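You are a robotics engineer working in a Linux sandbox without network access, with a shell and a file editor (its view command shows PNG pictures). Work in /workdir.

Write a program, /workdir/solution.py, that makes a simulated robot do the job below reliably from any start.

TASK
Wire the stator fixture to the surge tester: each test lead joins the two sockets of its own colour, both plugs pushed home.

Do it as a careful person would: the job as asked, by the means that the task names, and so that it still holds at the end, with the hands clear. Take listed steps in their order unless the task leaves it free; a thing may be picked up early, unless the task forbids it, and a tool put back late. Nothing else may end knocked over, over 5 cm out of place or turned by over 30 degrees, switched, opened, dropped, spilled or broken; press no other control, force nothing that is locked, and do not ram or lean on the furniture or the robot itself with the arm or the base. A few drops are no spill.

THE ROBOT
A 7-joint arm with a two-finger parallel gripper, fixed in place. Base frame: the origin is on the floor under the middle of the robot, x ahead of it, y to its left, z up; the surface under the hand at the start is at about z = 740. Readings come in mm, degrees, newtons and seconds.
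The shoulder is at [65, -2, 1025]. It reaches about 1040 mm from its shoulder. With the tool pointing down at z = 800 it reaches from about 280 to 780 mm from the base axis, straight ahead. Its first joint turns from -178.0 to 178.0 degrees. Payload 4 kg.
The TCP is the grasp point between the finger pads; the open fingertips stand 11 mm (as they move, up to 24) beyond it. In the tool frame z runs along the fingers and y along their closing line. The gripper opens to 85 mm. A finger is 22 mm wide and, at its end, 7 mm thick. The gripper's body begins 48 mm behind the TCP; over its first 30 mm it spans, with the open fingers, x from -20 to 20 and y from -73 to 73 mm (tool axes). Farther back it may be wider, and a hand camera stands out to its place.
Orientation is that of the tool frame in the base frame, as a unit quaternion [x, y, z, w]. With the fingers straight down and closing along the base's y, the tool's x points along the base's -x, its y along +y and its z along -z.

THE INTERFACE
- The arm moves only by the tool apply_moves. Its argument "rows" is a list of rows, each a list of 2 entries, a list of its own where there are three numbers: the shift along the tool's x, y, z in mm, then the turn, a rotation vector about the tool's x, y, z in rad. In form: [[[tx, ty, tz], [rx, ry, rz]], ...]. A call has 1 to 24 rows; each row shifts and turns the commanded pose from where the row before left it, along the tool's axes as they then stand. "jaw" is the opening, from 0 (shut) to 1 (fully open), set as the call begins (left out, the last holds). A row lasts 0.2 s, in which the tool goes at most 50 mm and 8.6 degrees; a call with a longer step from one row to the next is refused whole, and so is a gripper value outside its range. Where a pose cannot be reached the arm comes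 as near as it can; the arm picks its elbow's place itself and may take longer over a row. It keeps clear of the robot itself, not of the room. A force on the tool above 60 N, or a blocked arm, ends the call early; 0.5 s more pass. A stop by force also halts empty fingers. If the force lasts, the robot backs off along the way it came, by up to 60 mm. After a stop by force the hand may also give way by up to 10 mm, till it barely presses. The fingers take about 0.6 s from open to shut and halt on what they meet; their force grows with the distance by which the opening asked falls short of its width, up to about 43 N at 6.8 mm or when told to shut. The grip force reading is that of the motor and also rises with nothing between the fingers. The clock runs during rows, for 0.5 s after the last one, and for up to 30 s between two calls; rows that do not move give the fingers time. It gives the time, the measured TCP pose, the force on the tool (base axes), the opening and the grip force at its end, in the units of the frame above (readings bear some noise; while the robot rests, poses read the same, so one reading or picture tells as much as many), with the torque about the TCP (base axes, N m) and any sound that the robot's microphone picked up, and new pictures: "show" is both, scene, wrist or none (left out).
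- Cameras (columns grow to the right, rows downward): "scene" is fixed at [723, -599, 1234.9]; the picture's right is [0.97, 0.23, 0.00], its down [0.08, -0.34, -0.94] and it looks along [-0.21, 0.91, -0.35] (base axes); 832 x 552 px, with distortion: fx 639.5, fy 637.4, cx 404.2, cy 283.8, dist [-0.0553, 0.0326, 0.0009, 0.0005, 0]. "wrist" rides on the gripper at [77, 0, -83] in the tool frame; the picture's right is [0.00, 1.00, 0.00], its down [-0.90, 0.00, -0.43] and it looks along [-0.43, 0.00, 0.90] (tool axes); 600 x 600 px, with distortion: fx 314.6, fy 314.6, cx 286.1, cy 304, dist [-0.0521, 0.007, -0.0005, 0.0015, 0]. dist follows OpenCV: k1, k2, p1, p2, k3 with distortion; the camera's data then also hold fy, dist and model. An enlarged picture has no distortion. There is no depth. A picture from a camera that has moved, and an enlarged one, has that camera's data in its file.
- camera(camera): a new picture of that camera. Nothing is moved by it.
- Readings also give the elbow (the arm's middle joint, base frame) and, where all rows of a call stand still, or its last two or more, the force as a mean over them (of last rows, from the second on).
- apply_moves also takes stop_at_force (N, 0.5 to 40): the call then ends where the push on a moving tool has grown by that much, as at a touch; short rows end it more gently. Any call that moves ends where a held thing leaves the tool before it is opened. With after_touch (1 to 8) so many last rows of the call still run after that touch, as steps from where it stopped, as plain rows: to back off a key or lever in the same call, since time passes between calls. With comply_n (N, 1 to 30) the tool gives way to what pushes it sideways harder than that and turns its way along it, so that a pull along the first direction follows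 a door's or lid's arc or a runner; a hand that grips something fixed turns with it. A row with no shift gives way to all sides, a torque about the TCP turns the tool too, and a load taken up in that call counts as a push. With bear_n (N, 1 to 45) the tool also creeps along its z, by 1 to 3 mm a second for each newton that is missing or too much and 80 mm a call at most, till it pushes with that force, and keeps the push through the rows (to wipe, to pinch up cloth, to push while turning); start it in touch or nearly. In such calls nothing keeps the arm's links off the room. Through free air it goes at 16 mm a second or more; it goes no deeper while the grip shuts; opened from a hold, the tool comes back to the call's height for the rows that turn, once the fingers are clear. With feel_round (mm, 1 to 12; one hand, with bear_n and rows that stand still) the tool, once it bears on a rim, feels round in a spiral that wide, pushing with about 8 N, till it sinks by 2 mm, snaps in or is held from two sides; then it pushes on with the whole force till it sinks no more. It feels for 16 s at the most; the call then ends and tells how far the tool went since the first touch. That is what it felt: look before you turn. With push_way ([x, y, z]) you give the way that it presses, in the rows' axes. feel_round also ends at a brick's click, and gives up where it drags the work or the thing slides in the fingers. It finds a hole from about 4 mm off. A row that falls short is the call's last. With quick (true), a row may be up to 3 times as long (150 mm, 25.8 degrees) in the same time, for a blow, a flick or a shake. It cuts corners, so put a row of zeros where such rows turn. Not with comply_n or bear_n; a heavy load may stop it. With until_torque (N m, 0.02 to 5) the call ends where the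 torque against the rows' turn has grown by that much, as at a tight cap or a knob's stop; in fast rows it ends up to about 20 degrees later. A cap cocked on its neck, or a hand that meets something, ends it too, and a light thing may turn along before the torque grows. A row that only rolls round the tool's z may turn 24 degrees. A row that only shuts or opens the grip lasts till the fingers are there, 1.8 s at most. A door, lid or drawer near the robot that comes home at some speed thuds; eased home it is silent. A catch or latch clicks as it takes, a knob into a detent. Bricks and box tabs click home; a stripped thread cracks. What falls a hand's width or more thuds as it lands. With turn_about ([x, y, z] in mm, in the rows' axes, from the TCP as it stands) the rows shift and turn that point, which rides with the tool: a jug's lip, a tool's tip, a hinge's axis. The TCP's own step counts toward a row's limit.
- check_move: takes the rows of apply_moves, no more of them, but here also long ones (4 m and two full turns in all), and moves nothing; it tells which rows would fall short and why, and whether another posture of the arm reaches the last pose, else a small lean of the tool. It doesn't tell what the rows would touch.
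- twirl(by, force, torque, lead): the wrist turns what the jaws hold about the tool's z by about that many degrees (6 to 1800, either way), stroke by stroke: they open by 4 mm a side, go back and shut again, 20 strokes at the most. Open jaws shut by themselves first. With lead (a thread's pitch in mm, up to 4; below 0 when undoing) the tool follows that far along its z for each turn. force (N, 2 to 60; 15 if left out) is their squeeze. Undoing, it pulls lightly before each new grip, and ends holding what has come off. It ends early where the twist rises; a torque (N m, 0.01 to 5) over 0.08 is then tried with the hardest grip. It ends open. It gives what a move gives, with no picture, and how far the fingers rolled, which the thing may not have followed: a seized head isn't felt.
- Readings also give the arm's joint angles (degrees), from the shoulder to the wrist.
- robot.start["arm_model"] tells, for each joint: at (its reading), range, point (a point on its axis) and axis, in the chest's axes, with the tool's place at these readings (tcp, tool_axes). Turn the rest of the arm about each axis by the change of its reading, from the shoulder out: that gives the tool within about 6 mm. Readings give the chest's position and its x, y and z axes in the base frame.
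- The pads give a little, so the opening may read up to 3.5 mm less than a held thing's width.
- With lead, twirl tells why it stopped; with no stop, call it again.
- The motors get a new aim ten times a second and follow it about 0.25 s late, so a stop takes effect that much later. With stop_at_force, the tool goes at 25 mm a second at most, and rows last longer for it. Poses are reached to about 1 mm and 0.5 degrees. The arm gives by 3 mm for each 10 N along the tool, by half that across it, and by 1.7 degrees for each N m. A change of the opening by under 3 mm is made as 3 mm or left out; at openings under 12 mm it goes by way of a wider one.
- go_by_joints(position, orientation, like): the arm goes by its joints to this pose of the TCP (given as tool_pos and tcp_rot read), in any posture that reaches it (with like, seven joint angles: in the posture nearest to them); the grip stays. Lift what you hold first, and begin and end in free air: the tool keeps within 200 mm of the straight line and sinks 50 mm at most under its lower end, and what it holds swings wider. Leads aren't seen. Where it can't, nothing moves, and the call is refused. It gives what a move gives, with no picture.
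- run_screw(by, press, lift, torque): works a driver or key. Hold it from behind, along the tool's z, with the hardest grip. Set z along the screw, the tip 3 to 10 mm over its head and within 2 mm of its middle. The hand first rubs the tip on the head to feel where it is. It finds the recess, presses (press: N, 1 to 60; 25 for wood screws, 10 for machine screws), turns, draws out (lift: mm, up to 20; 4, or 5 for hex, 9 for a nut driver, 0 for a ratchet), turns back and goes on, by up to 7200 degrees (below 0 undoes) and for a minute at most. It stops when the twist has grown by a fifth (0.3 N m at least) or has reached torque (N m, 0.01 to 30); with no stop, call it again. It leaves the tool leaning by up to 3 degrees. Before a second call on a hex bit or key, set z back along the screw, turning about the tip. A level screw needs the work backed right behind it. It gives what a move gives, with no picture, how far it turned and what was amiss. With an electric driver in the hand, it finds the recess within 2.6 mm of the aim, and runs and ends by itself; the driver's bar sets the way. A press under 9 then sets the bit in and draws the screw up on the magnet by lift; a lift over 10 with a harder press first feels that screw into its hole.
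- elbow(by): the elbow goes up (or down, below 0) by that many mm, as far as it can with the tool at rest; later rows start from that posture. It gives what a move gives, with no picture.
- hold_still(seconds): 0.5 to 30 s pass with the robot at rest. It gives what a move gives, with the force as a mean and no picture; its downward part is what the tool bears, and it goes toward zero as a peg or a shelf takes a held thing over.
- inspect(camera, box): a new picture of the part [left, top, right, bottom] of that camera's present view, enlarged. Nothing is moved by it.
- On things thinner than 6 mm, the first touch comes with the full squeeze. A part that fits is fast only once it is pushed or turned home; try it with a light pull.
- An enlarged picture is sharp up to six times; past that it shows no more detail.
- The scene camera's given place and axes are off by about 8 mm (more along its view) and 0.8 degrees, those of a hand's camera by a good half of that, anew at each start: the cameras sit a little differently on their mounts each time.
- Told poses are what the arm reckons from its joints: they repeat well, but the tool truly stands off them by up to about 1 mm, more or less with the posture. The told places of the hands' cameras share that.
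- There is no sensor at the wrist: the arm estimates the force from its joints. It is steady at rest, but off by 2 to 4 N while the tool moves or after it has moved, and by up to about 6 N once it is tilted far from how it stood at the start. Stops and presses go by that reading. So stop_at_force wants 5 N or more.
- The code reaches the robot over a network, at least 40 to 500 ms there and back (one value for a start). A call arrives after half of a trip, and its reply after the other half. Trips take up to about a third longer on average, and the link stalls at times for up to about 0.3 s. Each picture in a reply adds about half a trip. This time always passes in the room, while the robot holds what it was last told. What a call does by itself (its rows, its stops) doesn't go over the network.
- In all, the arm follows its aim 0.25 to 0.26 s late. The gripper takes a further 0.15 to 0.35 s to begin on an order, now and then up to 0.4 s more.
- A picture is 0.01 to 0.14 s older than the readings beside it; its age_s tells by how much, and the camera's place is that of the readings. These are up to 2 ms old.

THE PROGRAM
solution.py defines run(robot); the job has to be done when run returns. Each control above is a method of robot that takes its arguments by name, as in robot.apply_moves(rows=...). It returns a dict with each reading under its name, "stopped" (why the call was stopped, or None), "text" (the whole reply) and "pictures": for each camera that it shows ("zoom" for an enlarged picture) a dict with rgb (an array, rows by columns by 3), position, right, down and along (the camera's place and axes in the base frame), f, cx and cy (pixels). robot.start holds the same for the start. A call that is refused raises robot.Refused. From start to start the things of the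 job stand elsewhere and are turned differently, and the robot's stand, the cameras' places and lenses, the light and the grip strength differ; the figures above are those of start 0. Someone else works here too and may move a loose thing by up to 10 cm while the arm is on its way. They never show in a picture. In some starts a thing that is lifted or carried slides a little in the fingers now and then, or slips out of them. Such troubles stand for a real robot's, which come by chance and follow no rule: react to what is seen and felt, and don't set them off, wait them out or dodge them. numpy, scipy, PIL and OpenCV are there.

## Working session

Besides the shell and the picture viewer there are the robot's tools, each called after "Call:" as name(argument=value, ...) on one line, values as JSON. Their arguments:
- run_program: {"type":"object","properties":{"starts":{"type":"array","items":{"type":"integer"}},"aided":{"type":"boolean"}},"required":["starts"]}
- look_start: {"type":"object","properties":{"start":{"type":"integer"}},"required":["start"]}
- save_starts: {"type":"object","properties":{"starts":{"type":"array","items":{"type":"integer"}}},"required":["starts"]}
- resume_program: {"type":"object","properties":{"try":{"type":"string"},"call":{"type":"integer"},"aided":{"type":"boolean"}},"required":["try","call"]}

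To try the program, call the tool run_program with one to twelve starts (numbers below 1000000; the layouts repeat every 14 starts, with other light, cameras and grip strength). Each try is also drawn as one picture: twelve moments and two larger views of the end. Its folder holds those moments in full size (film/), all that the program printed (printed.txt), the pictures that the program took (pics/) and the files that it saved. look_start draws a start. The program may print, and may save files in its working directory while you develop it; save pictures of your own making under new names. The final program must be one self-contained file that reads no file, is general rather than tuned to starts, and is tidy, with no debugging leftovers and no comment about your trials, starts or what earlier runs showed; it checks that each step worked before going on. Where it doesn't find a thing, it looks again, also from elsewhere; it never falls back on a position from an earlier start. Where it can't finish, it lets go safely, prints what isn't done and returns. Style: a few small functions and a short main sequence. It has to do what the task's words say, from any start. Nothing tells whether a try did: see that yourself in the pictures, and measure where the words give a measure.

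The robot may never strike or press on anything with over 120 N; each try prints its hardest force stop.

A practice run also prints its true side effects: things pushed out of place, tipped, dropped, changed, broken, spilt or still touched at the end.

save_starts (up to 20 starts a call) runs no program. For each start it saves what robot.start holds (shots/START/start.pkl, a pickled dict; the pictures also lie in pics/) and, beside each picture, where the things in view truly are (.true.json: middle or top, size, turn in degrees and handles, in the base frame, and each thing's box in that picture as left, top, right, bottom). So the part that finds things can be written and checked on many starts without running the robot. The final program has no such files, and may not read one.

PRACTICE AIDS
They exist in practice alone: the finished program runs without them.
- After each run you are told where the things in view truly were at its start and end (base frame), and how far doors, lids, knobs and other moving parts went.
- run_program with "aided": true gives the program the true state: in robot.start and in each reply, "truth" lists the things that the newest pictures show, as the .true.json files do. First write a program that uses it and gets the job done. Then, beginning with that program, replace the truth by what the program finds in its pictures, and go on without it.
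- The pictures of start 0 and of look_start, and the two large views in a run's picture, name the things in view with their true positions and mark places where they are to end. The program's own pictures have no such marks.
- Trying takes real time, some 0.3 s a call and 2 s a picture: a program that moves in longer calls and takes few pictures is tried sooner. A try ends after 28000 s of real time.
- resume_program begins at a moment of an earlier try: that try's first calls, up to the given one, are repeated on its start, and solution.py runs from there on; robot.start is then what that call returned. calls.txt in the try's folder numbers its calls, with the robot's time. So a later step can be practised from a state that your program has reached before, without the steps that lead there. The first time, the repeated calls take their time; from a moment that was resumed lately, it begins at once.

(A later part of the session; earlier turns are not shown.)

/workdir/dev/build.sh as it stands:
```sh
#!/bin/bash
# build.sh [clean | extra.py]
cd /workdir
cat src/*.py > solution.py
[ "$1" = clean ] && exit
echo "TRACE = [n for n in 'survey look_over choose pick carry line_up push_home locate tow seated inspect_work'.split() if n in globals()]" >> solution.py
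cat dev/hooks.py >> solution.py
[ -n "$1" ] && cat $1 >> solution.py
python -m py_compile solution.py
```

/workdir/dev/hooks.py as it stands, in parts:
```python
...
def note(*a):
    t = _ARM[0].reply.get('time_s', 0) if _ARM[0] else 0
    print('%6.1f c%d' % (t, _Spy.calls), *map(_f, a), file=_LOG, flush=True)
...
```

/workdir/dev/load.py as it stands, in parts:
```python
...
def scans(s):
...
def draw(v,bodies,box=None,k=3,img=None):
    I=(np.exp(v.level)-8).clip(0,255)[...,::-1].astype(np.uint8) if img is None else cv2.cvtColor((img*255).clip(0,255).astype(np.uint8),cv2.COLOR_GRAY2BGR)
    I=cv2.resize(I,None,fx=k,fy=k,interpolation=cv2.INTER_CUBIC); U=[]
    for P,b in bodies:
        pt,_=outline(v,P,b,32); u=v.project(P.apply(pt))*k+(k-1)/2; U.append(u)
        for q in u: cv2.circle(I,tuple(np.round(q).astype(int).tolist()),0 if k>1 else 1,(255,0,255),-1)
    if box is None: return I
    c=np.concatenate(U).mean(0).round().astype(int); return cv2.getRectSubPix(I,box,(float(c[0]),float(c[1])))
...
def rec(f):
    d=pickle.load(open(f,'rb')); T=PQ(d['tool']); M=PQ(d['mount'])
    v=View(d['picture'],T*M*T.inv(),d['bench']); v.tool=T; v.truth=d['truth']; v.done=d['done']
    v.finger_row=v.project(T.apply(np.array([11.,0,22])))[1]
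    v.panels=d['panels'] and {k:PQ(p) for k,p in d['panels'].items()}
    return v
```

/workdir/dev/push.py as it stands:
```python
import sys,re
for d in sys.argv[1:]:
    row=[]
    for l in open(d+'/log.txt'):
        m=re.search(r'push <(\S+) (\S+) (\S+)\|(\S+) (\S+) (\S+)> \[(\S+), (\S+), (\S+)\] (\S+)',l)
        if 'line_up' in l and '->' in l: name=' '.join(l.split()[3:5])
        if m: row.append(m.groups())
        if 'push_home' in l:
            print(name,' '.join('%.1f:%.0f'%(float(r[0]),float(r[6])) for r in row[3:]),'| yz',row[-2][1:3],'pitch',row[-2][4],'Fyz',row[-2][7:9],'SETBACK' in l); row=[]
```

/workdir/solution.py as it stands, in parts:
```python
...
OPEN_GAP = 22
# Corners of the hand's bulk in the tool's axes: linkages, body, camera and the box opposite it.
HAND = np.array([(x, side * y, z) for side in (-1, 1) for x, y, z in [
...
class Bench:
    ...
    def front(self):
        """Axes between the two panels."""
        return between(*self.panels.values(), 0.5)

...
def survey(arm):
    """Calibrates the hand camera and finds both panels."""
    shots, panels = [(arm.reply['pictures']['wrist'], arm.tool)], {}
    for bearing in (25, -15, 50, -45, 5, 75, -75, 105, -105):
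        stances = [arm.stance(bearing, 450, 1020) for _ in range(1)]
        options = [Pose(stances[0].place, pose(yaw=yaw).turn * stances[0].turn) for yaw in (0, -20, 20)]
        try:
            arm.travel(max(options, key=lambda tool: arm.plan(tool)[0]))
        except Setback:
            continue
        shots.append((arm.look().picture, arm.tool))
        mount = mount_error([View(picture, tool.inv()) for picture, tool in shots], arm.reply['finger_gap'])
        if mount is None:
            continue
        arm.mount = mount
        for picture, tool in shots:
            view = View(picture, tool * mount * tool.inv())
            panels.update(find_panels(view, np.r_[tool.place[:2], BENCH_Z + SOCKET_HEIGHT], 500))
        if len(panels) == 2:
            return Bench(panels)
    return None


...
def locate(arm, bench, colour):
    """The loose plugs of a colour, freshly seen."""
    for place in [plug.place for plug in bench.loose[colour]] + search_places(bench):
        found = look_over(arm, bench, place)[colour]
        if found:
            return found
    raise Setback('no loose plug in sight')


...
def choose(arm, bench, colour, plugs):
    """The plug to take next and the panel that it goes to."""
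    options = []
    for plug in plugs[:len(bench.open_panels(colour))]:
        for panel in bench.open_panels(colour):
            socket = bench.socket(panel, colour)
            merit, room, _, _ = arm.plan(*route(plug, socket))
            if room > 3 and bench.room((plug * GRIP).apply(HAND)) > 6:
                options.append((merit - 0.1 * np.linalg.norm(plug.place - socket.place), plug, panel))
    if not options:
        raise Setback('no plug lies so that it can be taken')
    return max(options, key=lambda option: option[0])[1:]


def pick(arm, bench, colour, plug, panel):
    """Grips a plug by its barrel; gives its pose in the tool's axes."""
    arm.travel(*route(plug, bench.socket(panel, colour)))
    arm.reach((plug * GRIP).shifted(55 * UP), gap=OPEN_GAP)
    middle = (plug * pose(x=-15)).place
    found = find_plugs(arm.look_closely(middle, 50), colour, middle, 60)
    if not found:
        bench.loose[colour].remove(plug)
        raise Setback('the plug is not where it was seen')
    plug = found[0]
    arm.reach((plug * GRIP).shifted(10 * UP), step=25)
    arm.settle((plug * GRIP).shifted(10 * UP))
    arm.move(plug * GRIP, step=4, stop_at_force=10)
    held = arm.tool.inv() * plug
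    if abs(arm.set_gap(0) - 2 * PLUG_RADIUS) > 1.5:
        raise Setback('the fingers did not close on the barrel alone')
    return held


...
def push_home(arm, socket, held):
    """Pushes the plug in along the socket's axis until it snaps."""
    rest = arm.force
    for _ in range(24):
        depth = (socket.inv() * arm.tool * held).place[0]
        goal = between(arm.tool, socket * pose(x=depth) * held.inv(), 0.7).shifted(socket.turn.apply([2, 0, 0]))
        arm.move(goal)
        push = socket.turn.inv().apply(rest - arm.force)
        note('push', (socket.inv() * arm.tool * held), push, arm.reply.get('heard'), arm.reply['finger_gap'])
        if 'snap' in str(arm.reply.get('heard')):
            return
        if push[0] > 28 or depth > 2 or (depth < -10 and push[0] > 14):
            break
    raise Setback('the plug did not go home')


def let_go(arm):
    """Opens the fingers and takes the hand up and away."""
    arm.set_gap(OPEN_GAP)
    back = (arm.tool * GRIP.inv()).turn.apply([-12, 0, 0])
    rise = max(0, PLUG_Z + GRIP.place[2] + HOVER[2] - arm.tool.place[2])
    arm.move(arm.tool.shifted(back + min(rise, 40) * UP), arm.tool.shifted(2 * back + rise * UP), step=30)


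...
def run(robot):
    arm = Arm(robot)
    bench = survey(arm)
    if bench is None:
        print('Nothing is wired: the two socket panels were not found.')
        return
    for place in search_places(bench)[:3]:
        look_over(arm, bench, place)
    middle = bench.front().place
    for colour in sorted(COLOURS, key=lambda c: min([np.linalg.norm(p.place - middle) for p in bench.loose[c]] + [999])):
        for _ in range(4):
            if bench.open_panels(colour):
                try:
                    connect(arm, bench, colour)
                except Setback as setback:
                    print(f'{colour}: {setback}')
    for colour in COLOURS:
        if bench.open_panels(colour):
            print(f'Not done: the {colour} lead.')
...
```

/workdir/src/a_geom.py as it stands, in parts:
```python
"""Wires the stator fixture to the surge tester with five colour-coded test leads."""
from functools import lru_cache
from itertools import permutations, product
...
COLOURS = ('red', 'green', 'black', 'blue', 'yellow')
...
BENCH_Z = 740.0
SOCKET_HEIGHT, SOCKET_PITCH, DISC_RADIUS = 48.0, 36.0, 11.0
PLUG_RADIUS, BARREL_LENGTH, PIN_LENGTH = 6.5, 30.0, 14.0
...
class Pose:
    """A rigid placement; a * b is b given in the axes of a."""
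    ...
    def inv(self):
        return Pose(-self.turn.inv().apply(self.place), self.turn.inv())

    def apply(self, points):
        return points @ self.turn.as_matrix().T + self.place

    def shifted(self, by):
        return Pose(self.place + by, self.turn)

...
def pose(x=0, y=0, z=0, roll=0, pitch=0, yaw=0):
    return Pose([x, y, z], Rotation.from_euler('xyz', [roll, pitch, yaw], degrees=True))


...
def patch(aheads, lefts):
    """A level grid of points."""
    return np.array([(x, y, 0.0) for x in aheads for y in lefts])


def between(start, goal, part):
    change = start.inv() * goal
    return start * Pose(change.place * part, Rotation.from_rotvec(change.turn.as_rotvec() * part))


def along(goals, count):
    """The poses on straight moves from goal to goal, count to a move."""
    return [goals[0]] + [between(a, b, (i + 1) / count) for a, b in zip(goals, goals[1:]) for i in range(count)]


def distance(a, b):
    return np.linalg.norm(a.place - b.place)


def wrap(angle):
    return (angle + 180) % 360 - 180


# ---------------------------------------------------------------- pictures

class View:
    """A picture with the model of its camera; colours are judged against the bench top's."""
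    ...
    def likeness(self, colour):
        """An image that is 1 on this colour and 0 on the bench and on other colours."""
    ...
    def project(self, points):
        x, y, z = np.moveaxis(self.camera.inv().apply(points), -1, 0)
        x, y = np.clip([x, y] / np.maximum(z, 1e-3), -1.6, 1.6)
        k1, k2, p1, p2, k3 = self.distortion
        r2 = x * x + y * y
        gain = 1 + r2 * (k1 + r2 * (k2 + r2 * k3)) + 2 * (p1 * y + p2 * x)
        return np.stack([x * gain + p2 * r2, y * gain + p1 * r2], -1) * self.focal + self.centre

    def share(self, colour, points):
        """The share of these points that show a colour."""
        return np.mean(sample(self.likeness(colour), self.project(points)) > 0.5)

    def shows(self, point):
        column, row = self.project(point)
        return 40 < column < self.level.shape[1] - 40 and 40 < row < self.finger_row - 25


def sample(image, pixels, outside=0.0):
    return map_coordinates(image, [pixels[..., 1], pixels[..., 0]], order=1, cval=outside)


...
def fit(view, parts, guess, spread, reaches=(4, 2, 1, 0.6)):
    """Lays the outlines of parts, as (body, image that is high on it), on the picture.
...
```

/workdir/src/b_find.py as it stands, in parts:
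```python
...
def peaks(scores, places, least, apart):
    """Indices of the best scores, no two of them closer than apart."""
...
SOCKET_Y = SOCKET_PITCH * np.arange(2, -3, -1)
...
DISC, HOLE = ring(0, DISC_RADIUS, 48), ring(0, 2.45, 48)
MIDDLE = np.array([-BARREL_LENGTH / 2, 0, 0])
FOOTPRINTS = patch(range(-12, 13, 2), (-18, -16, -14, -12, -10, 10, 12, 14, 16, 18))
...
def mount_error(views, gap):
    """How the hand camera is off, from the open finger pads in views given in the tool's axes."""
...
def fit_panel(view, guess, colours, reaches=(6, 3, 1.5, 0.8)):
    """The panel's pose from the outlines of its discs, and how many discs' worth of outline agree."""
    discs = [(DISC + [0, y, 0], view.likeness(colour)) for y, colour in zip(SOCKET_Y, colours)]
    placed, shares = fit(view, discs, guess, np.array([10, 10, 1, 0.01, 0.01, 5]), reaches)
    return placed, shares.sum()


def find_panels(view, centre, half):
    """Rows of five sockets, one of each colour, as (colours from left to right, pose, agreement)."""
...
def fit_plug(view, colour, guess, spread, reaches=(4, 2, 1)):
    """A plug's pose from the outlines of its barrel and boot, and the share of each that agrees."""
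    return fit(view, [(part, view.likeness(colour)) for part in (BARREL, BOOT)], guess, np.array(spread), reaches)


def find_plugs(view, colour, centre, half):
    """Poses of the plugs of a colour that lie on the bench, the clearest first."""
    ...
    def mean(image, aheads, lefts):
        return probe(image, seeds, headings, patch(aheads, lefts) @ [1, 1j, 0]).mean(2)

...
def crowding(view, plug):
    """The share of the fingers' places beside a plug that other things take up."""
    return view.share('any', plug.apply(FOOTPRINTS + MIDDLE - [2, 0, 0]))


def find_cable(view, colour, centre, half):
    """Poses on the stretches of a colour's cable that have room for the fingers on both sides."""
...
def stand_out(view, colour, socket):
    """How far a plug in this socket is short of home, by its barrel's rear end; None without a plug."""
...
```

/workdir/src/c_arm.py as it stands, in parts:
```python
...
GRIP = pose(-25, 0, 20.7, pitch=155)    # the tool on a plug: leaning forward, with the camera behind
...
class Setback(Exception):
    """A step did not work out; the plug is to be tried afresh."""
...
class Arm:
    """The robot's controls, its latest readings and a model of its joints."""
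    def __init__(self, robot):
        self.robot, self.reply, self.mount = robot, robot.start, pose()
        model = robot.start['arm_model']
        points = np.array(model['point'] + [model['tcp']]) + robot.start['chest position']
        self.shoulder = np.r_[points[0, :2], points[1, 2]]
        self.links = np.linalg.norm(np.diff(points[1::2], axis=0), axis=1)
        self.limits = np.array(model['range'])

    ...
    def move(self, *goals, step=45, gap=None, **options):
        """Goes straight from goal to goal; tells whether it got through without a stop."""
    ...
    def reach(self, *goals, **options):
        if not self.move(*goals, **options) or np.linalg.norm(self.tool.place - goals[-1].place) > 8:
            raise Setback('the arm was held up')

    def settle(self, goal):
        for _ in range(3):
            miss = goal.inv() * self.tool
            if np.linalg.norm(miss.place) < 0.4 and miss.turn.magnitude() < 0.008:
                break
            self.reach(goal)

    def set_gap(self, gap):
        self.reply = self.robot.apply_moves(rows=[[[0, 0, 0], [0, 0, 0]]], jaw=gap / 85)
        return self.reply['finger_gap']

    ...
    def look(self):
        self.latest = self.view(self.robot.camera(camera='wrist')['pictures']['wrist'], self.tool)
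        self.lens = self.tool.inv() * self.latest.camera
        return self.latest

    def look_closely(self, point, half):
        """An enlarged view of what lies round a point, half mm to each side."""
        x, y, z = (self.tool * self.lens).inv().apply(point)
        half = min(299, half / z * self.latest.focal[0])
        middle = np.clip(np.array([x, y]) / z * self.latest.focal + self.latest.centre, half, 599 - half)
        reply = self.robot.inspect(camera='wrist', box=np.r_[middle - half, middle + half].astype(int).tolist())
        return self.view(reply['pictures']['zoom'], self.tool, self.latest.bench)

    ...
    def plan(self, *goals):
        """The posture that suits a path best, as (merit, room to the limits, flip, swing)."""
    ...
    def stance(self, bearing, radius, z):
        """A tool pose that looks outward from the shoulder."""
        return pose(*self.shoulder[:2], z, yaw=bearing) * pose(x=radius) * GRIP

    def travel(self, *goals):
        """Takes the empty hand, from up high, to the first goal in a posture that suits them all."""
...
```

```bash
cd /workdir && python dev/push.py runs/013_start7 runs/013_start0 | cut -c1-220; grep -i -m3 -A3 'snap' runs/013_start7/calls.txt | cut -c1-300; tail -c 1500 runs/013_start7/printed.txt
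```

```text
red T -9.7:3 -8.8:6 -5.5:5 -4.4:6 -3.6:7 -3.0:11 -2.7:13 1.7:9 | yz ('-0.2', '-0.0') pitch 0.4 Fyz ('-1.04', '-1.6') False
red F -10.6:4 -9.4:5 -6.4:1 -5.6:6 -4.5:9 -3.7:12 -2.9:16 0.9:10 | yz ('0.2', '-0.2') pitch 0.4 Fyz ('-1.91', '2.4') False
black F -11.2:4 -8.4:2 -6.3:3 -5.9:7 -5.3:8 -4.9:13 -4.7:15 -4.2:17 -2.5:19 -1.9:22 3.4:16 | yz ('-0.2', '-0.4') pitch 0.1 Fyz ('-4.68', '-5.2') False
black T -11.7:4 -9.2:5 -6.8:4 -5.3:5 -4.3:7 -3.8:10 -3.0:13 -1.5:14 2.8:9 | yz ('-0.4', '0.4') pitch 0.0 Fyz ('-4.67', '2.2') False
green T -9.7:3 -8.4:5 -5.1:4 -4.1:6 -3.5:8 -2.9:9 -2.2:12 -0.7:12 1.1:12 4.9:10 | yz ('-0.9', '-0.5') pitch 0.0 Fyz ('-0.38', '1.7') False
green F -9.7:2 -8.2:3 -7.1:4 -3.8:3 -3.2:6 -2.6:10 -2.2:13 -1.4:14 3.4:9 | yz ('-0.1', '-0.0') pitch 0.1 Fyz ('-4.57', '-1.4') False
yellow F -10.4:5 -7.2:3 -6.8:5 -6.4:9 -5.9:12 -5.7:15 -5.4:20 -4.6:20 -1.7:21 3.2:16 | yz ('-0.2', '-0.4') pitch 0.0 Fyz ('-5.34', '-2.5') False
yellow T -11.0:5 -8.9:5 -6.5:3 -4.9:5 -4.3:8 -3.4:12 -2.8:14 0.0:12 1.4:13 | yz ('0.2', '-0.4') pitch 0.1 Fyz ('-5.49', '-1.4') False
red T -10.6:1 -9.7:4 -8.8:5 -4.9:4 -4.3:8 -3.5:11 -3.0:13 -2.1:16 1.9:9 | yz ('0.4', '0.1') pitch 0.3 Fyz ('0.38', '-2.7') False
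red F -10.3:6 -9.6:9 -6.1:7 -5.9:10 -4.9:13 -4.0:16 -3.3:17 1.0:11 | yz ('0.3', '-0.5') pitch 0.4 Fyz ('0.35', '3.9') False
black F -10.8:5 -9.7:7 -6.7:5 -5.6:8 -5.0:9 -4.6:12 -3.6:14 -3.2:19 1.2:15 | yz ('-0.0', '0.1') pitch 0.3 Fyz ('-7.28', '-2.2') False
black T -11.0:4 -8.0:4 -6.9:3 -6.7:7 -5.9:9 -5.7:15 -5.1:17 -4.5:19 -4.4:23 -4.1:25 -1.9:26 2.8:18 | yz ('-0.5', '-0.3') pitch 0.1 Fyz ('-1.64', '-5.2') False
green T -10.8:3 -8.9:5 -7.3:5 -6.7:8 -3.3:4 -3.3:9 -3.2:14 -0.9:11 -0.7:13 3.9:11 | yz ('0.2', '-0.6') pitch 0.4 Fyz ('-0.01', '-0.6') False
green F -10.5:4 -8.7:5 -7.8:7 -4.3:5 -3.5:6 -3.0:10 -2.2:13 -1.7:15 2.5:10 | yz ('-0.0', '-0.2') pitch 0.3 Fyz ('-2.56', '2.0') False
yellow F -10.8:6 -7.6:5 -6.4:5 -6.3:7 -5.2:11 -5.0:13 -4.0:16 -3.6:18 0.7:15 | yz ('-0.2', '0.2') pitch 0.3 Fyz ('-2.12', '-1.2') False
yellow T -10.6:4 -9.7:6 -6.3:4 -5.5:3 -5.4:6 -4.2:10 -3.7:12 -3.0:14 1.6:11 | yz ('-0.1', '-0.6') pitch 0.1 Fyz ('3.25', '2.3') False
blue: the arm was held up
blue: the arm was held up
blue: the panel is not where it was seen
blue: the arm was held up
Not done: the blue lead.
END done 8 sim 457.6 real 755
```

```bash
cd /workdir && cat > src/d_job.py <<'E'


# ---------------------------------------------------------------- what is known of the bench

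UP = np.array([0, 0, 1.0])
PLUG_Z = BENCH_Z + PLUG_RADIUS
HOVER, LIFT = 190 * UP, 70 * UP
OPEN_GAP = 22
GUARD = 12
# Corners of the hand's bulk in the tool's axes: fingers, linkages, body, camera and the box opposite it.
HAND = np.array([(x, side * y, z) for side in (-1, 1) for x, y, z in [
    (-11, 20, 24), (11, 20, 24), (-20, 45, -25), (20, 45, -25), (-20, 68, -65), (20, 68, -65), (0, 50, -110),
    (96, 25, -80), (96, 25, -110), (76, 45, -136), (-57, 17, -76), (-57, 17, -116)]], float)
LOADED_HAND = np.vstack([HAND, GRIP.inv().apply(PIN_LENGTH * np.eye(3)[:1])])


class Bench:
    """The panels, the loose plugs, the sockets that are done and the places where a grip failed."""

    def __init__(self, panels):
        self.panels = panels
        self.loose = {colour: [] for colour in COLOURS}
        self.done, self.failed = set(), []

    def socket(self, panel, colour):
        return self.panels[panel] * pose(y=SOCKET_Y[panel.index(colour)])

    def open_panels(self, colour):
        return [panel for panel in self.panels if (panel, colour) not in self.done]

    def front(self):
        """Axes between the two panels."""
        return between(*self.panels.values(), 0.5)

    def room(self, tools, body=HAND):
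        """How far a body keeps from the two boxes and the plugs in them, at these poses."""
        points = np.vstack([tool.apply(body) for tool in tools])
        boxes = [(placed, [110, 0, 27], [110, 108, 75]) for placed in self.panels.values()]
        boxes += [(self.socket(*key), [-20, 0, -25], [20, 15, 30]) for key in self.done]
        return min((np.abs(placed.inv().apply(points) - middle) - half).max(1).min() for placed, middle, half in boxes)

    def untried(self, placed):
        return all(distance(placed, other) > 8 for other in self.failed)

    def note_panel(self, view, panel):
        """Measures a panel anew, wherever it stands in the view; tells whether it was seen."""
        placed, agreement = fit_panel(view, self.panels[panel], panel)
        if agreement < 3.3:
            rows = [row[1:] for row in find_panels(view, self.panels[panel].place, 220) if row[0] == panel]
            placed, agreement = max(rows + [(placed, agreement)], key=lambda row: row[1])
        if agreement > 2.6:
            self.panels[panel] = placed
        return agreement > 2.6

    def note_plugs(self, view, colour, centre):
        """Brings the list of a colour's loose plugs up to date from a view; gives those in it."""
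        seated = [view.project(self.socket(*key).apply(MIDDLE)) for key in self.done if key[1] == colour]
        found = [plug for plug in find_plugs(view, colour, np.r_[centre[:2], PLUG_Z], 280)
                 if all(np.abs(placed.inv().apply(plug.apply(MIDDLE))[:2] - [110, 0]).max() > 108 for placed in self.panels.values())
                 and all(np.linalg.norm(view.project(plug.apply(MIDDLE)) - pixel) > 15 for pixel in seated)]
        unseen = [plug for plug in self.loose[colour]
                  if not view.shows(plug.apply(MIDDLE)) and all(distance(plug, other) > 20 for other in found)]
        self.loose[colour] = found + unseen
        return found


# ---------------------------------------------------------------- looking

def hover(arm, place, height):
    """Takes the hand camera over a place, as near as the arm gets, and gives its view."""
    x, y, _ = place - arm.shoulder
    tool = arm.stance(np.degrees(np.arctan2(y, x)), np.clip(np.hypot(x, y) - 20, 450, 700), height)
    options = [Pose(tool.place, pose(yaw=yaw).turn * tool.turn) for yaw in (0, -20, 20, -40, 40)]
    arm.travel(max(options, key=lambda option: arm.plan(option)[0]))
    return arm.look()


def survey(arm):
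    """Calibrates the hand camera and finds both panels."""
    shots = [(arm.reply['pictures']['wrist'], arm.tool)]
    for bearing in (25, -15, 50, -45, 5, 75, -75, 105, -105, 35, -30):
        try:
            shots.append((hover(arm, arm.stance(bearing, 450, 0).place, 1020).picture, arm.tool))
        except arm.troubles:
            continue
        mount = mount_error([View(picture, tool.inv()) for picture, tool in shots], arm.reply['finger_gap'])
        if mount is None:
            continue
        rows = [row for picture, tool in (shots[0], shots[-1]) for row in find_panels(
            View(picture, tool * mount * tool.inv()), np.r_[tool.place[:2], BENCH_Z + SOCKET_HEIGHT], 500)] + rows
        best = peaks(np.array([row[2] for row in rows]), [row[1].place for row in rows], 4.1, 150)[:2]
        if len(best) == 2:
            arm.mount = mount
            return Bench(dict(rows[i][:2] for i in best))
    return None


def look_over(arm, bench, place):
    """Notes the panels and the loose plugs round a place; gives the plugs in view by colour."""
    view = hover(arm, place, PLUG_Z + HOVER[2])
    for panel, placed in bench.panels.items():
        if view.shows(placed.place):
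            bench.note_panel(view, panel)
    return {colour: bench.note_plugs(view, colour, place) for colour in COLOURS if bench.open_panels(colour)}


def search_places(bench):
    return [bench.front().apply(np.array([x, y, 0.0])) for x, y in
            [(-140, 280), (-140, 0), (-140, -280), (-140, -500), (-300, -200), (-300, 200), (-140, 450)]]


def locate(arm, bench, colour):
    """The loose plugs of a colour, freshly seen; none if the whole bench shows none."""
    known = sorted(bench.loose[colour], key=lambda plug: distance(plug, bench.front()))
    for place in [plug.place for plug in known] + search_places(bench):
        with suppress(Setback):
            if found := look_over(arm, bench, place)[colour]:
                return found[:len(bench.open_panels(colour))]
    return []


# ---------------------------------------------------------------- taking a plug to its socket

def carry_path(bench, grip, socket):
    """The tool's poses from a gripped plug up, round the boxes and before its socket."""
    lifted, raised, back = grip.shifted(LIFT), socket * pose(-40, 0, 65) * GRIP, socket.turn.apply([-1, 0, 0])
    for out in (0, 40, 80, 120):
        path = [lifted] + [lifted.shifted(out * back), raised.shifted(out / 2 * back)] * (out > 0) + [raised]
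        if bench.room(along(path, 16), LOADED_HAND) > min(15, bench.room([lifted], LOADED_HAND) - 2):
            return path
    return None


def route(bench, plug, socket):
    """The tool's poses from above a plug to its socket; None where the boxes are in the way."""
    grip = plug * GRIP
    path = carry_path(bench, grip, socket)
    if path and bench.room([grip]) > 5:
        return [grip.shifted(HOVER), grip, *path, socket * GRIP]
    return None


def choose(arm, bench, colour, plugs):
    """The plug to take next and the panel that it goes to; None if none lies free and within reach."""
    options = []
    for plug, panel in product(plugs, bench.open_panels(colour)):
        socket = bench.socket(panel, colour)
        poses = route(bench, plug, socket)
        if poses and bench.untried(plug) and crowding(arm.latest, plug) < 0.05:
            merit, room, _, _ = arm.plan(*poses)
            if room > 3:
                options.append((merit - 0.1 * distance(plug, socket), plug, panel))
    return max(options, key=lambda option: option[0])[1:] if options else None


def take(arm, plug):
    """Grips a plug by its barrel; gives its pose in the tool's axes."""
    above = (plug * GRIP).shifted(12 * UP)
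    arm.reach(above, step=25, gap=OPEN_GAP)
    arm.settle(above, 0.7)
    arm.move(plug * GRIP, step=4, stop_at_force=10)
    held = arm.tool.inv() * plug
    arm.set_gap(0)
    check_hold(arm)
    return held


def pick(arm, bench, colour, plug, panel):
    """Has a close look at a loose plug and takes it."""
    bench.failed.append(plug)
    arm.travel(*route(bench, plug, bench.socket(panel, colour)))
    arm.reach((plug * GRIP).shifted(55 * UP), gap=OPEN_GAP)
    middle = plug.apply(MIDDLE)
    found = [each for each in find_plugs(arm.look_closely(middle, 50), colour, middle, 60) if distance(each, plug) < 15]
    if not found:
        raise Setback('the plug is not where it was seen')
    return take(arm, found[0])


def check_hold(arm):
    if abs(arm.reply['finger_gap'] - 2 * PLUG_RADIUS) > 1.5:
        raise Setback('the fingers do not hold the barrel')


def carry(arm, bench, colour, panel):
    """Brings the held plug before its socket, which is measured anew."""
    path = carry_path(bench, arm.tool, bench.socket(panel, colour)) or []
    for _ in range(3):
        if not path:
            break
        arm.reach(*path, stop_at_force=GUARD)
        check_hold(arm)
        before = bench.panels[panel]
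        if not bench.note_panel(arm.look(), panel):
            break
        if distance(before, bench.panels[panel]) < 12:
            return
        path = carry_path(bench, arm.tool.shifted(-LIFT), bench.socket(panel, colour))
    raise Setback('the panel is not where it was seen')


def measure_hold(view, colour, tool, held):
    """The held plug's pose from a close view, also after it has slid in the fingers."""
    centred, fits = tool * Pose(held.place * [1, 0, 1], held.turn), []
    for x, pitch in product((0, -5, 5), (0, -10, 10)):
        guess = centred * pose(*MIDDLE) * pose(x=x, pitch=pitch) * pose(*-MIDDLE)
        fits.append(fit_plug(view, colour, guess, [2, 0.5, 1.5, 0.01, 3, 0.7], (4, 2, 1, 0.5)))
        if fits[-1][1].sum() > 1.0:
            break
    plug, shares = max(fits, key=lambda each: each[1].sum())
    if shares.sum() < 0.5:
        raise Setback('the plug is not seen in the fingers')
    return tool.inv() * plug


def line_up(arm, bench, colour, socket, held):
    """Sets the pin before the hole; gives the hole's pose and the plug's in the tool's axes."""
    arm.reach(socket * pose(x=-40) * held.inv(), step=20, stop_at_force=GUARD)
    check_hold(arm)
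    view = arm.look_closely((arm.tool * held).apply(MIDDLE), 24)
    held = measure_hold(view, colour, arm.tool, held)
    hole, shares = fit(view, [(HOLE, -view.level.mean(2))], socket, np.array([0.05, 1, 1, 0.01, 0.01, 0.01]), (2, 1, 0.5))
    hole = hole if shares[0] > 0.6 else socket
    if (hole.inv() * (hole * held.inv())).apply(HAND)[:, 0].max() > -2:
        raise Setback('the plug has slid too far in the fingers')
    goal = hole * pose(x=-PIN_LENGTH - 3) * held.inv()
    arm.reach(goal, step=10, stop_at_force=GUARD)
    arm.settle(goal, 0.4)
    return hole, held


def push_home(arm, socket, held):
    """Pushes the plug along the socket's axis; tells whether it snapped in."""
    rest = arm.force
    for _ in range(24):
        depth = (socket.inv() * arm.tool * held).place[0]
        push = socket.turn.inv().apply(rest - arm.force)[0]
        note('push', (socket.inv() * arm.tool * held), socket.turn.inv().apply(rest - arm.force), arm.reply.get('heard'), arm.reply['finger_gap'])
        snapped = 'snap' in str(arm.reply.get('heard'))
        if snapped or push > 30 or depth > 3 or (depth < -10 and push > 14):
            break
        arm.move(between(arm.tool, socket * pose(x=depth) * held.inv(), 0.7).shifted(socket.turn.apply([2, 0, 0])))
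    arm.move(arm.tool.shifted(socket.turn.apply([-0.3 * max(0, push), 0, 0])))
    return snapped


def insert(arm, bench, colour, panel, held):
    """Plugs in, lining up afresh each time that the plug does not snap home."""
    for _ in range(3):
        hole, held = line_up(arm, bench, colour, bench.socket(panel, colour), held)
        if push_home(arm, hole, held):
            bench.done.add((panel, colour))
            return
        check_hold(arm)
    arm.reach(hole * pose(x=-40) * held.inv(), stop_at_force=GUARD)
    raise Setback('the plug did not go home')


def put_down(arm, bench):
    """Lowers what the fingers hold to the bench, well before the boxes."""
    for out in range(0, 200, 20):
        spot = arm.tool.shifted(bench.front().turn.apply([-out, 0, 0]))
        drop = (BENCH_Z + 3 - spot.apply(HAND)[:, 2].min()) * UP
        if bench.room([spot.shifted(drop)], LOADED_HAND) > 30:
            break
    arm.move(spot, stop_at_force=GUARD)
    arm.move(arm.tool.shifted(min(drop[2], 0) * UP), stop_at_force=8)


def let_go(arm):
    """Opens the fingers and takes the hand up and away."""
    arm.set_gap(OPEN_GAP)
    back = -25 * arm.tool.turn.apply([0, 0, 1]) * [1, 1, 0]
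    rise = max(0, PLUG_Z + HOVER[2] + GRIP.place[2] - arm.tool.place[2])
    arm.move(arm.tool.shifted(back + min(rise, 40) * UP), arm.tool.shifted(2 * back + rise * UP), step=30)


# ---------------------------------------------------------------- freeing a plug that lies badly

def cable_grips(bench, view, colour, plug):
    """Free places on the cable near a plug, headed for the plug, the nearest first."""
    root = plug * pose(x=-52, z=-3)
    grips = [grip * pose(yaw=180 * ((grip.inv() * plug).place[0] < 0)) for grip in find_cable(view, colour, root.place, 90)]
    return sorted(filter(bench.untried, grips), key=lambda grip: distance(grip, root) + abs(wrap(grip.heading - plug.heading)) / 3)


def bare_places(arm, bench, view, colour, grip):
    """Places near a grip on a cable where its plug would lie free and facing the panels, the best first."""
    sockets = [bench.socket(panel, colour) for panel in bench.panels]
    anchors = [bench.socket(*key) * pose(x=-40) for key in bench.done if key[1] == colour]
    heading = grip.heading + np.clip(wrap(bench.front().heading - grip.heading), -100, 100)
    options = []
    for shift in patch(range(-160, 161, 20), range(-160, 161, 20)):
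        place = pose(*(grip.place + shift), yaw=heading)
        if (distance(place, grip) > 30 and 420 < np.linalg.norm((place.place - arm.shoulder)[:2]) < 740
                and bench.room([place], patch((0, 60), (0,))) > 60
                and all(distance(place, anchor) < max(distance(grip, anchor), distance(*sockets)) for anchor in anchors)):
            area = place.apply(patch(range(-12, 72, 4), range(-24, 25, 4)))
            bare = view.share('bench', area) + view.share(colour, area)
            options.append((bare - distance(place, grip) / 2000, place))
    return [place for _, place in sorted(options, key=lambda option: -option[0])]


def tow(arm, bench, colour, plug):
    """Draws a plug by its cable to a bare place."""
    view = arm.latest
    for grip in cable_grips(bench, view, colour, plug)[:8]:
        for place, pitch, yaw in product(bare_places(arm, bench, view, colour, grip)[:9:4], (180, 160, 200), (0, 180)):
            hand = pose(pitch=pitch) * pose(z=-25, yaw=yaw)
            path = [(grip * hand).shifted(HOVER), grip * hand, grip * pose(-20, 0, 10) * hand, grip * pose(-20, 0, 60) * hand,
                    place * pose(30, 0, 60) * hand, place * pose(z=4) * hand]
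            if bench.room(along(path, 6)) > 5 and arm.plan(*path)[1] > 3:
                bench.failed.append(grip)
                arm.travel(*path)
                arm.reach(path[1].shifted(20 * UP), gap=OPEN_GAP)
                arm.move(path[1].shifted(-2 * UP), step=4, stop_at_force=8)
                arm.set_gap(0)
                note('towing', grip, place, pitch, yaw, arm.tool, arm.reply['finger_gap'], arm.force)
                arm.reach(*path[2:], stop_at_force=GUARD)
                return
    raise Setback('no plug lies so that it can be taken')


# ---------------------------------------------------------------- the job

def connect(arm, bench, colour):
    """Takes one plug of a colour to a socket of that colour, or frees one if none can be taken."""
    plugs = locate(arm, bench, colour)
    if not plugs:
        raise Setback('no loose plug in sight')
    choice = choose(arm, bench, colour, plugs)
    try:
        if choice is None:
            tow(arm, bench, colour, plugs[0])
            return
        plug, panel = choice
        held = pick(arm, bench, colour, plug, panel)
        carry(arm, bench, colour, panel)
        insert(arm, bench, colour, panel, held)
        bench.loose[colour].remove(plug)
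    except arm.troubles:
        if arm.reply['finger_gap'] < OPEN_GAP - 2:
            put_down(arm, bench)
        raise
    finally:
        let_go(arm)


def press_again(arm, socket, out):
    """Grips a plug that stands out of its socket and pushes it on."""
    plug = socket * pose(x=-out)
    arm.travel((plug * GRIP).shifted(150 * UP), plug * GRIP, socket * GRIP)
    try:
        return push_home(arm, socket, take(arm, plug))
    finally:
        let_go(arm)


def inspect_work(arm, bench):
    """Looks which sockets hold a plug and presses home any plug that stands out."""
    for panel in bench.panels:
        for x, y in [(-70, 0), (-130, 70), (-130, -70)]:
            look_over(arm, bench, bench.panels[panel].apply(np.array([x, y, 0.0])))
            view = arm.look_closely(bench.panels[panel].place, 125)
            if bench.note_panel(view, panel):
                break
        else:
            raise Setback('a panel is out of sight')
        for colour in panel:
            out = stand_out(view, colour, bench.socket(panel, colour))
            note('seat', panel, colour, out, stand_out.info, (panel, colour) in bench.done)
            bench.done.discard((panel, colour))
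            if out is not None and (out < 1 or press_again(arm, bench.socket(panel, colour), out + 2)):
                bench.done.add((panel, colour))


def next_colour(bench, attempts):
    """A half-wired lead first, then from the middle outward; a troublesome lead waits its turn."""
    def rank(colour):
        nearest = min([distance(plug, bench.front()) for plug in bench.loose[colour]], default=np.inf)
        return attempts[colour] // 5, len(bench.open_panels(colour)), nearest

    return min((colour for colour in COLOURS if bench.open_panels(colour) and attempts[colour] < 14), key=rank, default=None)


def wire(arm, bench):
    attempts, in_doubt = dict.fromkeys(COLOURS, 0), False
    for place in search_places(bench)[:3]:
        with suppress(*arm.troubles):
            look_over(arm, bench, place)
    for _ in range(45):
        try:
            if in_doubt or next_colour(bench, attempts) is None:
                in_doubt = False
                inspect_work(arm, bench)
            colour = next_colour(bench, attempts)
            if colour is None:
                return
            attempts[colour] += 1
            in_doubt = True
            connect(arm, bench, colour)
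            in_doubt = False
        except arm.troubles as trouble:
            print(f'Trying again: {trouble}.')


def run(robot):
    arm = Arm(robot)
    bench = survey(arm)
    if bench is None:
        print('Nothing is wired: the two socket panels were not found.')
        return
    wire(arm, bench)
    for colour in COLOURS:
        if bench.open_panels(colour):
            print(f'Not done: the {colour} lead is not plugged in at both ends.')
E
python - <<'E'
p='/workdir/src/d_job.py'; s=open(p).read()
s=s.replace("    shots = [(arm.reply['pictures']['wrist'], arm.tool)]\n","    shots, rows = [(arm.reply['pictures']['wrist'], arm.tool)], []\n")
s=s.replace("""        rows = [row for picture, tool in (shots[0], shots[-1]) for row in find_panels(
            View(picture, tool * mount * tool.inv()), np.r_[tool.place[:2], BENCH_Z + SOCKET_HEIGHT], 500)] + rows
        best""","""        arm.mount = mount
        rows += find_panels(arm.view(*shots[-1]), np.r_[arm.tool.place[:2], BENCH_Z + SOCKET_HEIGHT], 500)
        best""")
s=s.replace("""        if len(best) == 2:
            arm.mount = mount
""","""        if len({rows[i][0] for i in best}) == 2:
""")
s=s.replace("if (hole.inv() * (hole * held.inv())).apply(HAND)[:, 0].max() > -2:","if held.inv().apply(HAND)[:, 0].max() > -1.5:")
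open(p,'w').write(s)
p='/workdir/src/a_geom.py'; s=open(p).read()
s=s.replace("from functools","from contextlib import suppress\nfrom functools")
open(p,'w').write(s)
p='/workdir/src/c_arm.py'; s=open(p).read()
s=s.replace("        model = robot.start['arm_model']\n","        self.troubles = (Setback, robot.Refused)\n        model = robot.start['arm_model']\n")
s=s.replace("""    def settle(self, goal):
        for _ in range(3):
            miss = goal.inv() * self.tool
            if np.linalg.norm(miss.place) < 0.4 and miss.turn.magnitude() < 0.008:""","""    def settle(self, goal, within):
        for _ in range(3):
            miss = goal.inv() * self.tool
            if np.linalg.norm(miss.place) < within and miss.turn.magnitude() < within / 50:""")
open(p,'w').write(s)
E
sed -i "s/'survey look_over choose pick carry line_up push_home locate tow seated inspect_work'/'survey look_over choose pick carry line_up push_home locate tow put_down press_again inspect_work crowding measure_hold'/" dev/build.sh
python - <<'E'
exec(open('/workdir/dev/load.py').read())
print(GRIP.apply(HAND)[:,0].round(1))
E
```

```text
[  -4.9  -24.8  -17.4  -53.7  -34.3  -70.6  -71.5 -145.8 -158.5 -151.4
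   -5.5  -22.4   -4.9  -24.8  -17.4  -53.7  -34.3  -70.6  -71.5 -145.8
 -158.5 -151.4   -5.5  -22.4]
```

```bash
cd /workdir && python - <<'E'
p='/workdir/src/d_job.py'; s=open(p).read()
s=s.replace("    if held.inv().apply(HAND)[:, 0].max() > -1.5:\n","    if any(x > 0 and z < 105 for x, _, z in held.inv().apply(HAND)):\n")
s=s.replace("return all(distance(placed, other) > 8 for other in self.failed)","return sum(distance(placed, other) < 8 for other in self.tried) < 2")
s=s.replace("self.done, self.failed","self.done, self.tried").replace("bench.failed","bench.tried").replace("places where a grip failed","places where a grip was tried").replace("untried","worth_a_try")
open(p,'w').write(s)
E
dev/build.sh && cat > /tmp/t4.py <<'E'
exec(open('/workdir/dev/load.py').read())
import time
def note(*a): pass
st=pickle.load(open('shots/0/start.pkl','rb'))
class R:
    start=st; Refused=KeyError
arm=Arm(R)
for f,c in [('runs/013_start0/p005_look_over.pkl','red'),('runs/013_start0/p002_look_over.pkl','green'),('runs/013_start0/p002_look_over.pkl','blue')]+[(f,'blue') for f in sorted(glob.glob('runs/013_start0/p03*look_over.pkl'))[-2:]]+[('runs/013_start7/p038_look_over.pkl','blue')]:
    v=rec(f); b=Bench(v.panels); b.done=v.done; arm.latest=v
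    t=time.time()
    pl=b.note_plugs(v,c,v.tool.place)
    print(f,c,[(p.place.round().tolist(),round(p.heading),p.info,round(crowding(v,p),2)) for p in pl])
    ch=choose(arm,b,c,pl); print('  choice',ch and (ch[0].place.round(),ch[1][0],len(route(b,ch[0],b.socket(ch[1],c)))),round(time.time()-t,1))
    for p in pl[:2]:
        g=cable_grips(b,v,c,p); print('  grips',[((p.inv()*x).place[:2].round().tolist(),round(wrap(x.heading-p.heading))) for x in g[:4]])
        if g: print('   places',[((g[0].inv()*x).place[:2].round().tolist()) for x in bare_places(arm,b,v,c,g[0])[:9:4]],round(time.time()-t,1))
E
python /tmp/t4.py
```

```text
runs/013_start0/p005_look_over.pkl red [([427.0, 354.0, 746.0], 55, (1.48, 0.94), np.float64(0.05)), ([477.0, 320.0, 746.0], 55, (1.43, 0.96), np.float64(0.14))]
  choice (array([427., 354., 746.]), 'red', 5) 0.5
  grips [([-49.0, -1.0], 5), ([-59.0, -0.0], -5), ([-39.0, -1.0], -5), ([-69.0, 0.0], -5)]
   places [[-20.0, 35.0], [-29.0, -109.0], [-35.0, -20.0]] 0.6
  grips [([-56.0, -1.0], -5), ([-44.0, -2.0], -5), ([-66.0, -0.0], 5), ([-35.0, -0.0], 5)]
   places [[-18.0, -41.0], [-33.0, -54.0], [-48.0, -67.0]] 0.7
runs/013_start0/p002_look_over.pkl green [([388.0, 391.0, 746.0], 20, (1.38, 0.94), np.float64(0.14)), ([364.0, 447.0, 746.0], 22, (1.35, 0.96), np.float64(0.0))]
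  choice (array([364., 447., 746.]), 'red', 5) 0.5
  grips [([-55.0, -1.0], 0), ([-46.0, -0.0], 0), ([-61.0, -1.0], 0), ([-39.0, -0.0], 0)]
   places [[5.0, -44.0], [14.0, 38.0], [-44.0, -5.0]] 0.6
  grips [([-52.0, 0.0], -2), ([-58.0, 0.0], -2), ([-43.0, 1.0], -2), ([-65.0, 1.0], -2)]
   places [[-39.0, -50.0], [-58.0, -43.0], [-111.0, 104.0]] 0.7
runs/013_start0/p002_look_over.pkl blue [([320.0, 547.0, 746.0], 66, (1.37, 0.94), np.float64(0.03)), ([264.0, 571.0, 746.0], 68, (1.37, 0.94), np.float64(0.0))]
  choice (array([320., 547., 746.]), 'red', 5) 0.5
  grips [([-52.0, 0.0], 4), ([-58.0, -1.0], 4), ([-43.0, -0.0], 4), ([-67.0, -0.0], 4)]
   places [[-39.0, 50.0], [56.0, 21.0], [-58.0, 43.0]] 0.6
  grips [([-50.0, 1.0], 2), ([-56.0, 0.0], 2), ([-41.0, 0.0], 2), ([-65.0, 1.0], 2)]
   places [[5.0, 44.0], [-14.0, 38.0], [-32.0, 31.0]] 0.7
runs/013_start0/p037_look_over.pkl blue [([406.0, 381.0, 746.0], 131, (1.39, 0.9), np.float64(0.02)), ([369.0, 341.0, 746.0], 131, (1.45, 0.79), np.float64(0.0))]
  choice (array([406., 381., 746.]), 'red', 5) 0.4
  grips [([-22.0, 1.0], 9), ([-14.0, -2.0], 9), ([-6.0, -2.0], -1), ([-57.0, 52.0], -1)]
   places [[77.0, 64.0], [105.0, 62.0], [-49.0, 89.0]] 0.5
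  grips [([-53.0, -1.0], -1), ([-45.0, -1.0], -1), ([-60.0, -1.0], -1), ([-38.0, -2.0], -1)]
   places [[-31.0, 26.0], [-87.0, 21.0], [95.0, 51.0]] 0.6
runs/013_start0/p039_look_over.pkl blue []
  choice None 0.0
runs/013_start7/p038_look_over.pkl blue [([337.0, 638.0, 746.0], 53, (1.39, 0.88), np.float64(0.0)), ([385.0, 603.0, 746.0], 53, (1.36, 0.9), np.float64(0.0))]
  choice (array([385., 603., 746.]), 'red', 7) 0.5
  grips [([-55.0, 0.0], 7), ([-42.0, 0.0], -3), ([-62.0, -0.0], 7), ([-35.0, 1.0], -3)]
   places [[25.0, 37.0], [-30.0, 52.0], [5.0, 72.0]] 0.7
  grips [([-52.0, 0.0], 7), ([-45.0, 0.0], 7), ([-62.0, 0.0], 7), ([-38.0, 1.0], 7)]
   places [[20.0, -35.0], [-35.0, -20.0], [30.0, -52.0]] 0.9
```

```bash
cd /workdir && cat > /tmp/t5.py <<'E'
exec(open('/workdir/dev/load.py').read())
ims=[]
for f,c in [('runs/013_start0/p005_look_over.pkl','red'),('runs/013_start0/p002_look_over.pkl','green'),('runs/013_start0/p037_look_over.pkl','blue')]:
    v=rec(f); b=Bench(v.panels)
    for p in b.note_plugs(v,c,v.tool.place)[:2]:
        row=[]
        for img in (None,v.likeness('any'),v.likeness('black'),v.likeness('bench')):
            I=draw(v,[],None,4,img)
            U=v.project(p.apply(FOOTPRINTS+MIDDLE-[2,0,0]))*4+1.5
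            for u in U: cv2.circle(I,tuple(u.round().astype(int).tolist()),1,(255,0,255),-1)
            row.append(cv2.getRectSubPix(I,(280,280),tuple(U.mean(0).tolist())))
        ims.append(np.vstack(row))
cv2.imwrite('v/m.png',np.hstack(ims))
E
python /tmp/t5.py
```

```text
(no output)
```

View /workdir/v/m.png

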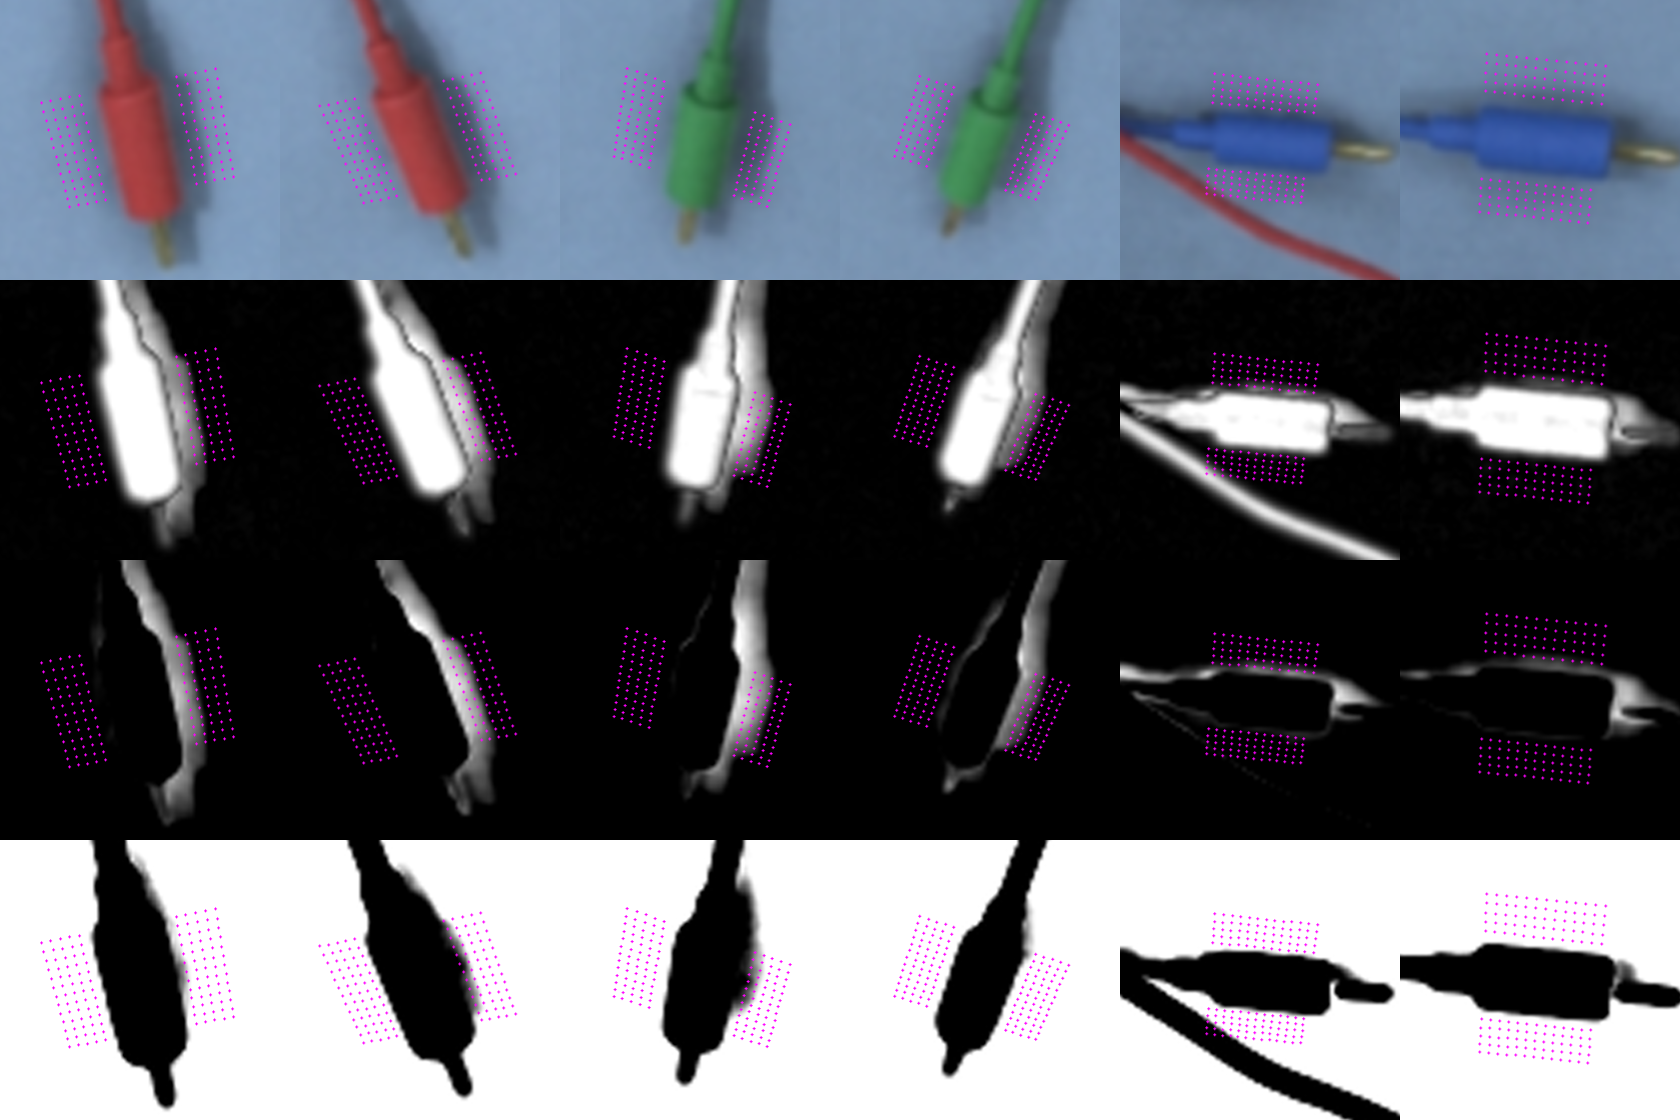

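```bash
cd /workdir && cat > /tmp/t6.py <<'E'
exec(open('/workdir/dev/load.py').read())
vs=[v for s in S for v in scans(s)[:3]]+[rec(f) for f in sorted(glob.glob('runs/013_start*/p0*look_over.pkl'))]
R=[];ims=[]
for v in vs:
    for c in COLOURS:
        for p in find_plugs(v,c,np.r_[v.tool.place[:2],PLUG_Z],280):
            U=v.project(p.apply(FOOTPRINTS+MIDDLE-[2,0,0]))
            r=(sample(v.likeness('bench'),U,1)<0.05).mean(); R.append(r)
            if r>0.04:
                I=draw(v,[],None,3)
                for u in U*3+1: cv2.circle(I,tuple(u.round().astype(int).tolist()),0,(255,0,255),-1)
                I=cv2.getRectSubPix(I,(200,200),tuple((U.mean(0)*3).tolist())); cv2.putText(I,'%s %.2f %s'%(c[:3],r,p.info),(2,12),0,.4,(0,255,255)); ims.append(I)
R=np.array(R);print(len(R),[(t,(R>t).sum()) for t in (0,.02,.04,.06,.1,.15)])
ims=ims[:54]
while len(ims)%9: ims.append(ims[0]*0)
cv2.imwrite('v/m.png',np.vstack([np.hstack(ims[i:i+9]) for i in range(0,len(ims),9)]))
E
python /tmp/t6.py
```

```text
293 [(0, np.int64(96)), (0.02, np.int64(84)), (0.04, np.int64(77)), (0.06, np.int64(63)), (0.1, np.int64(35)), (0.15, np.int64(23))]
```

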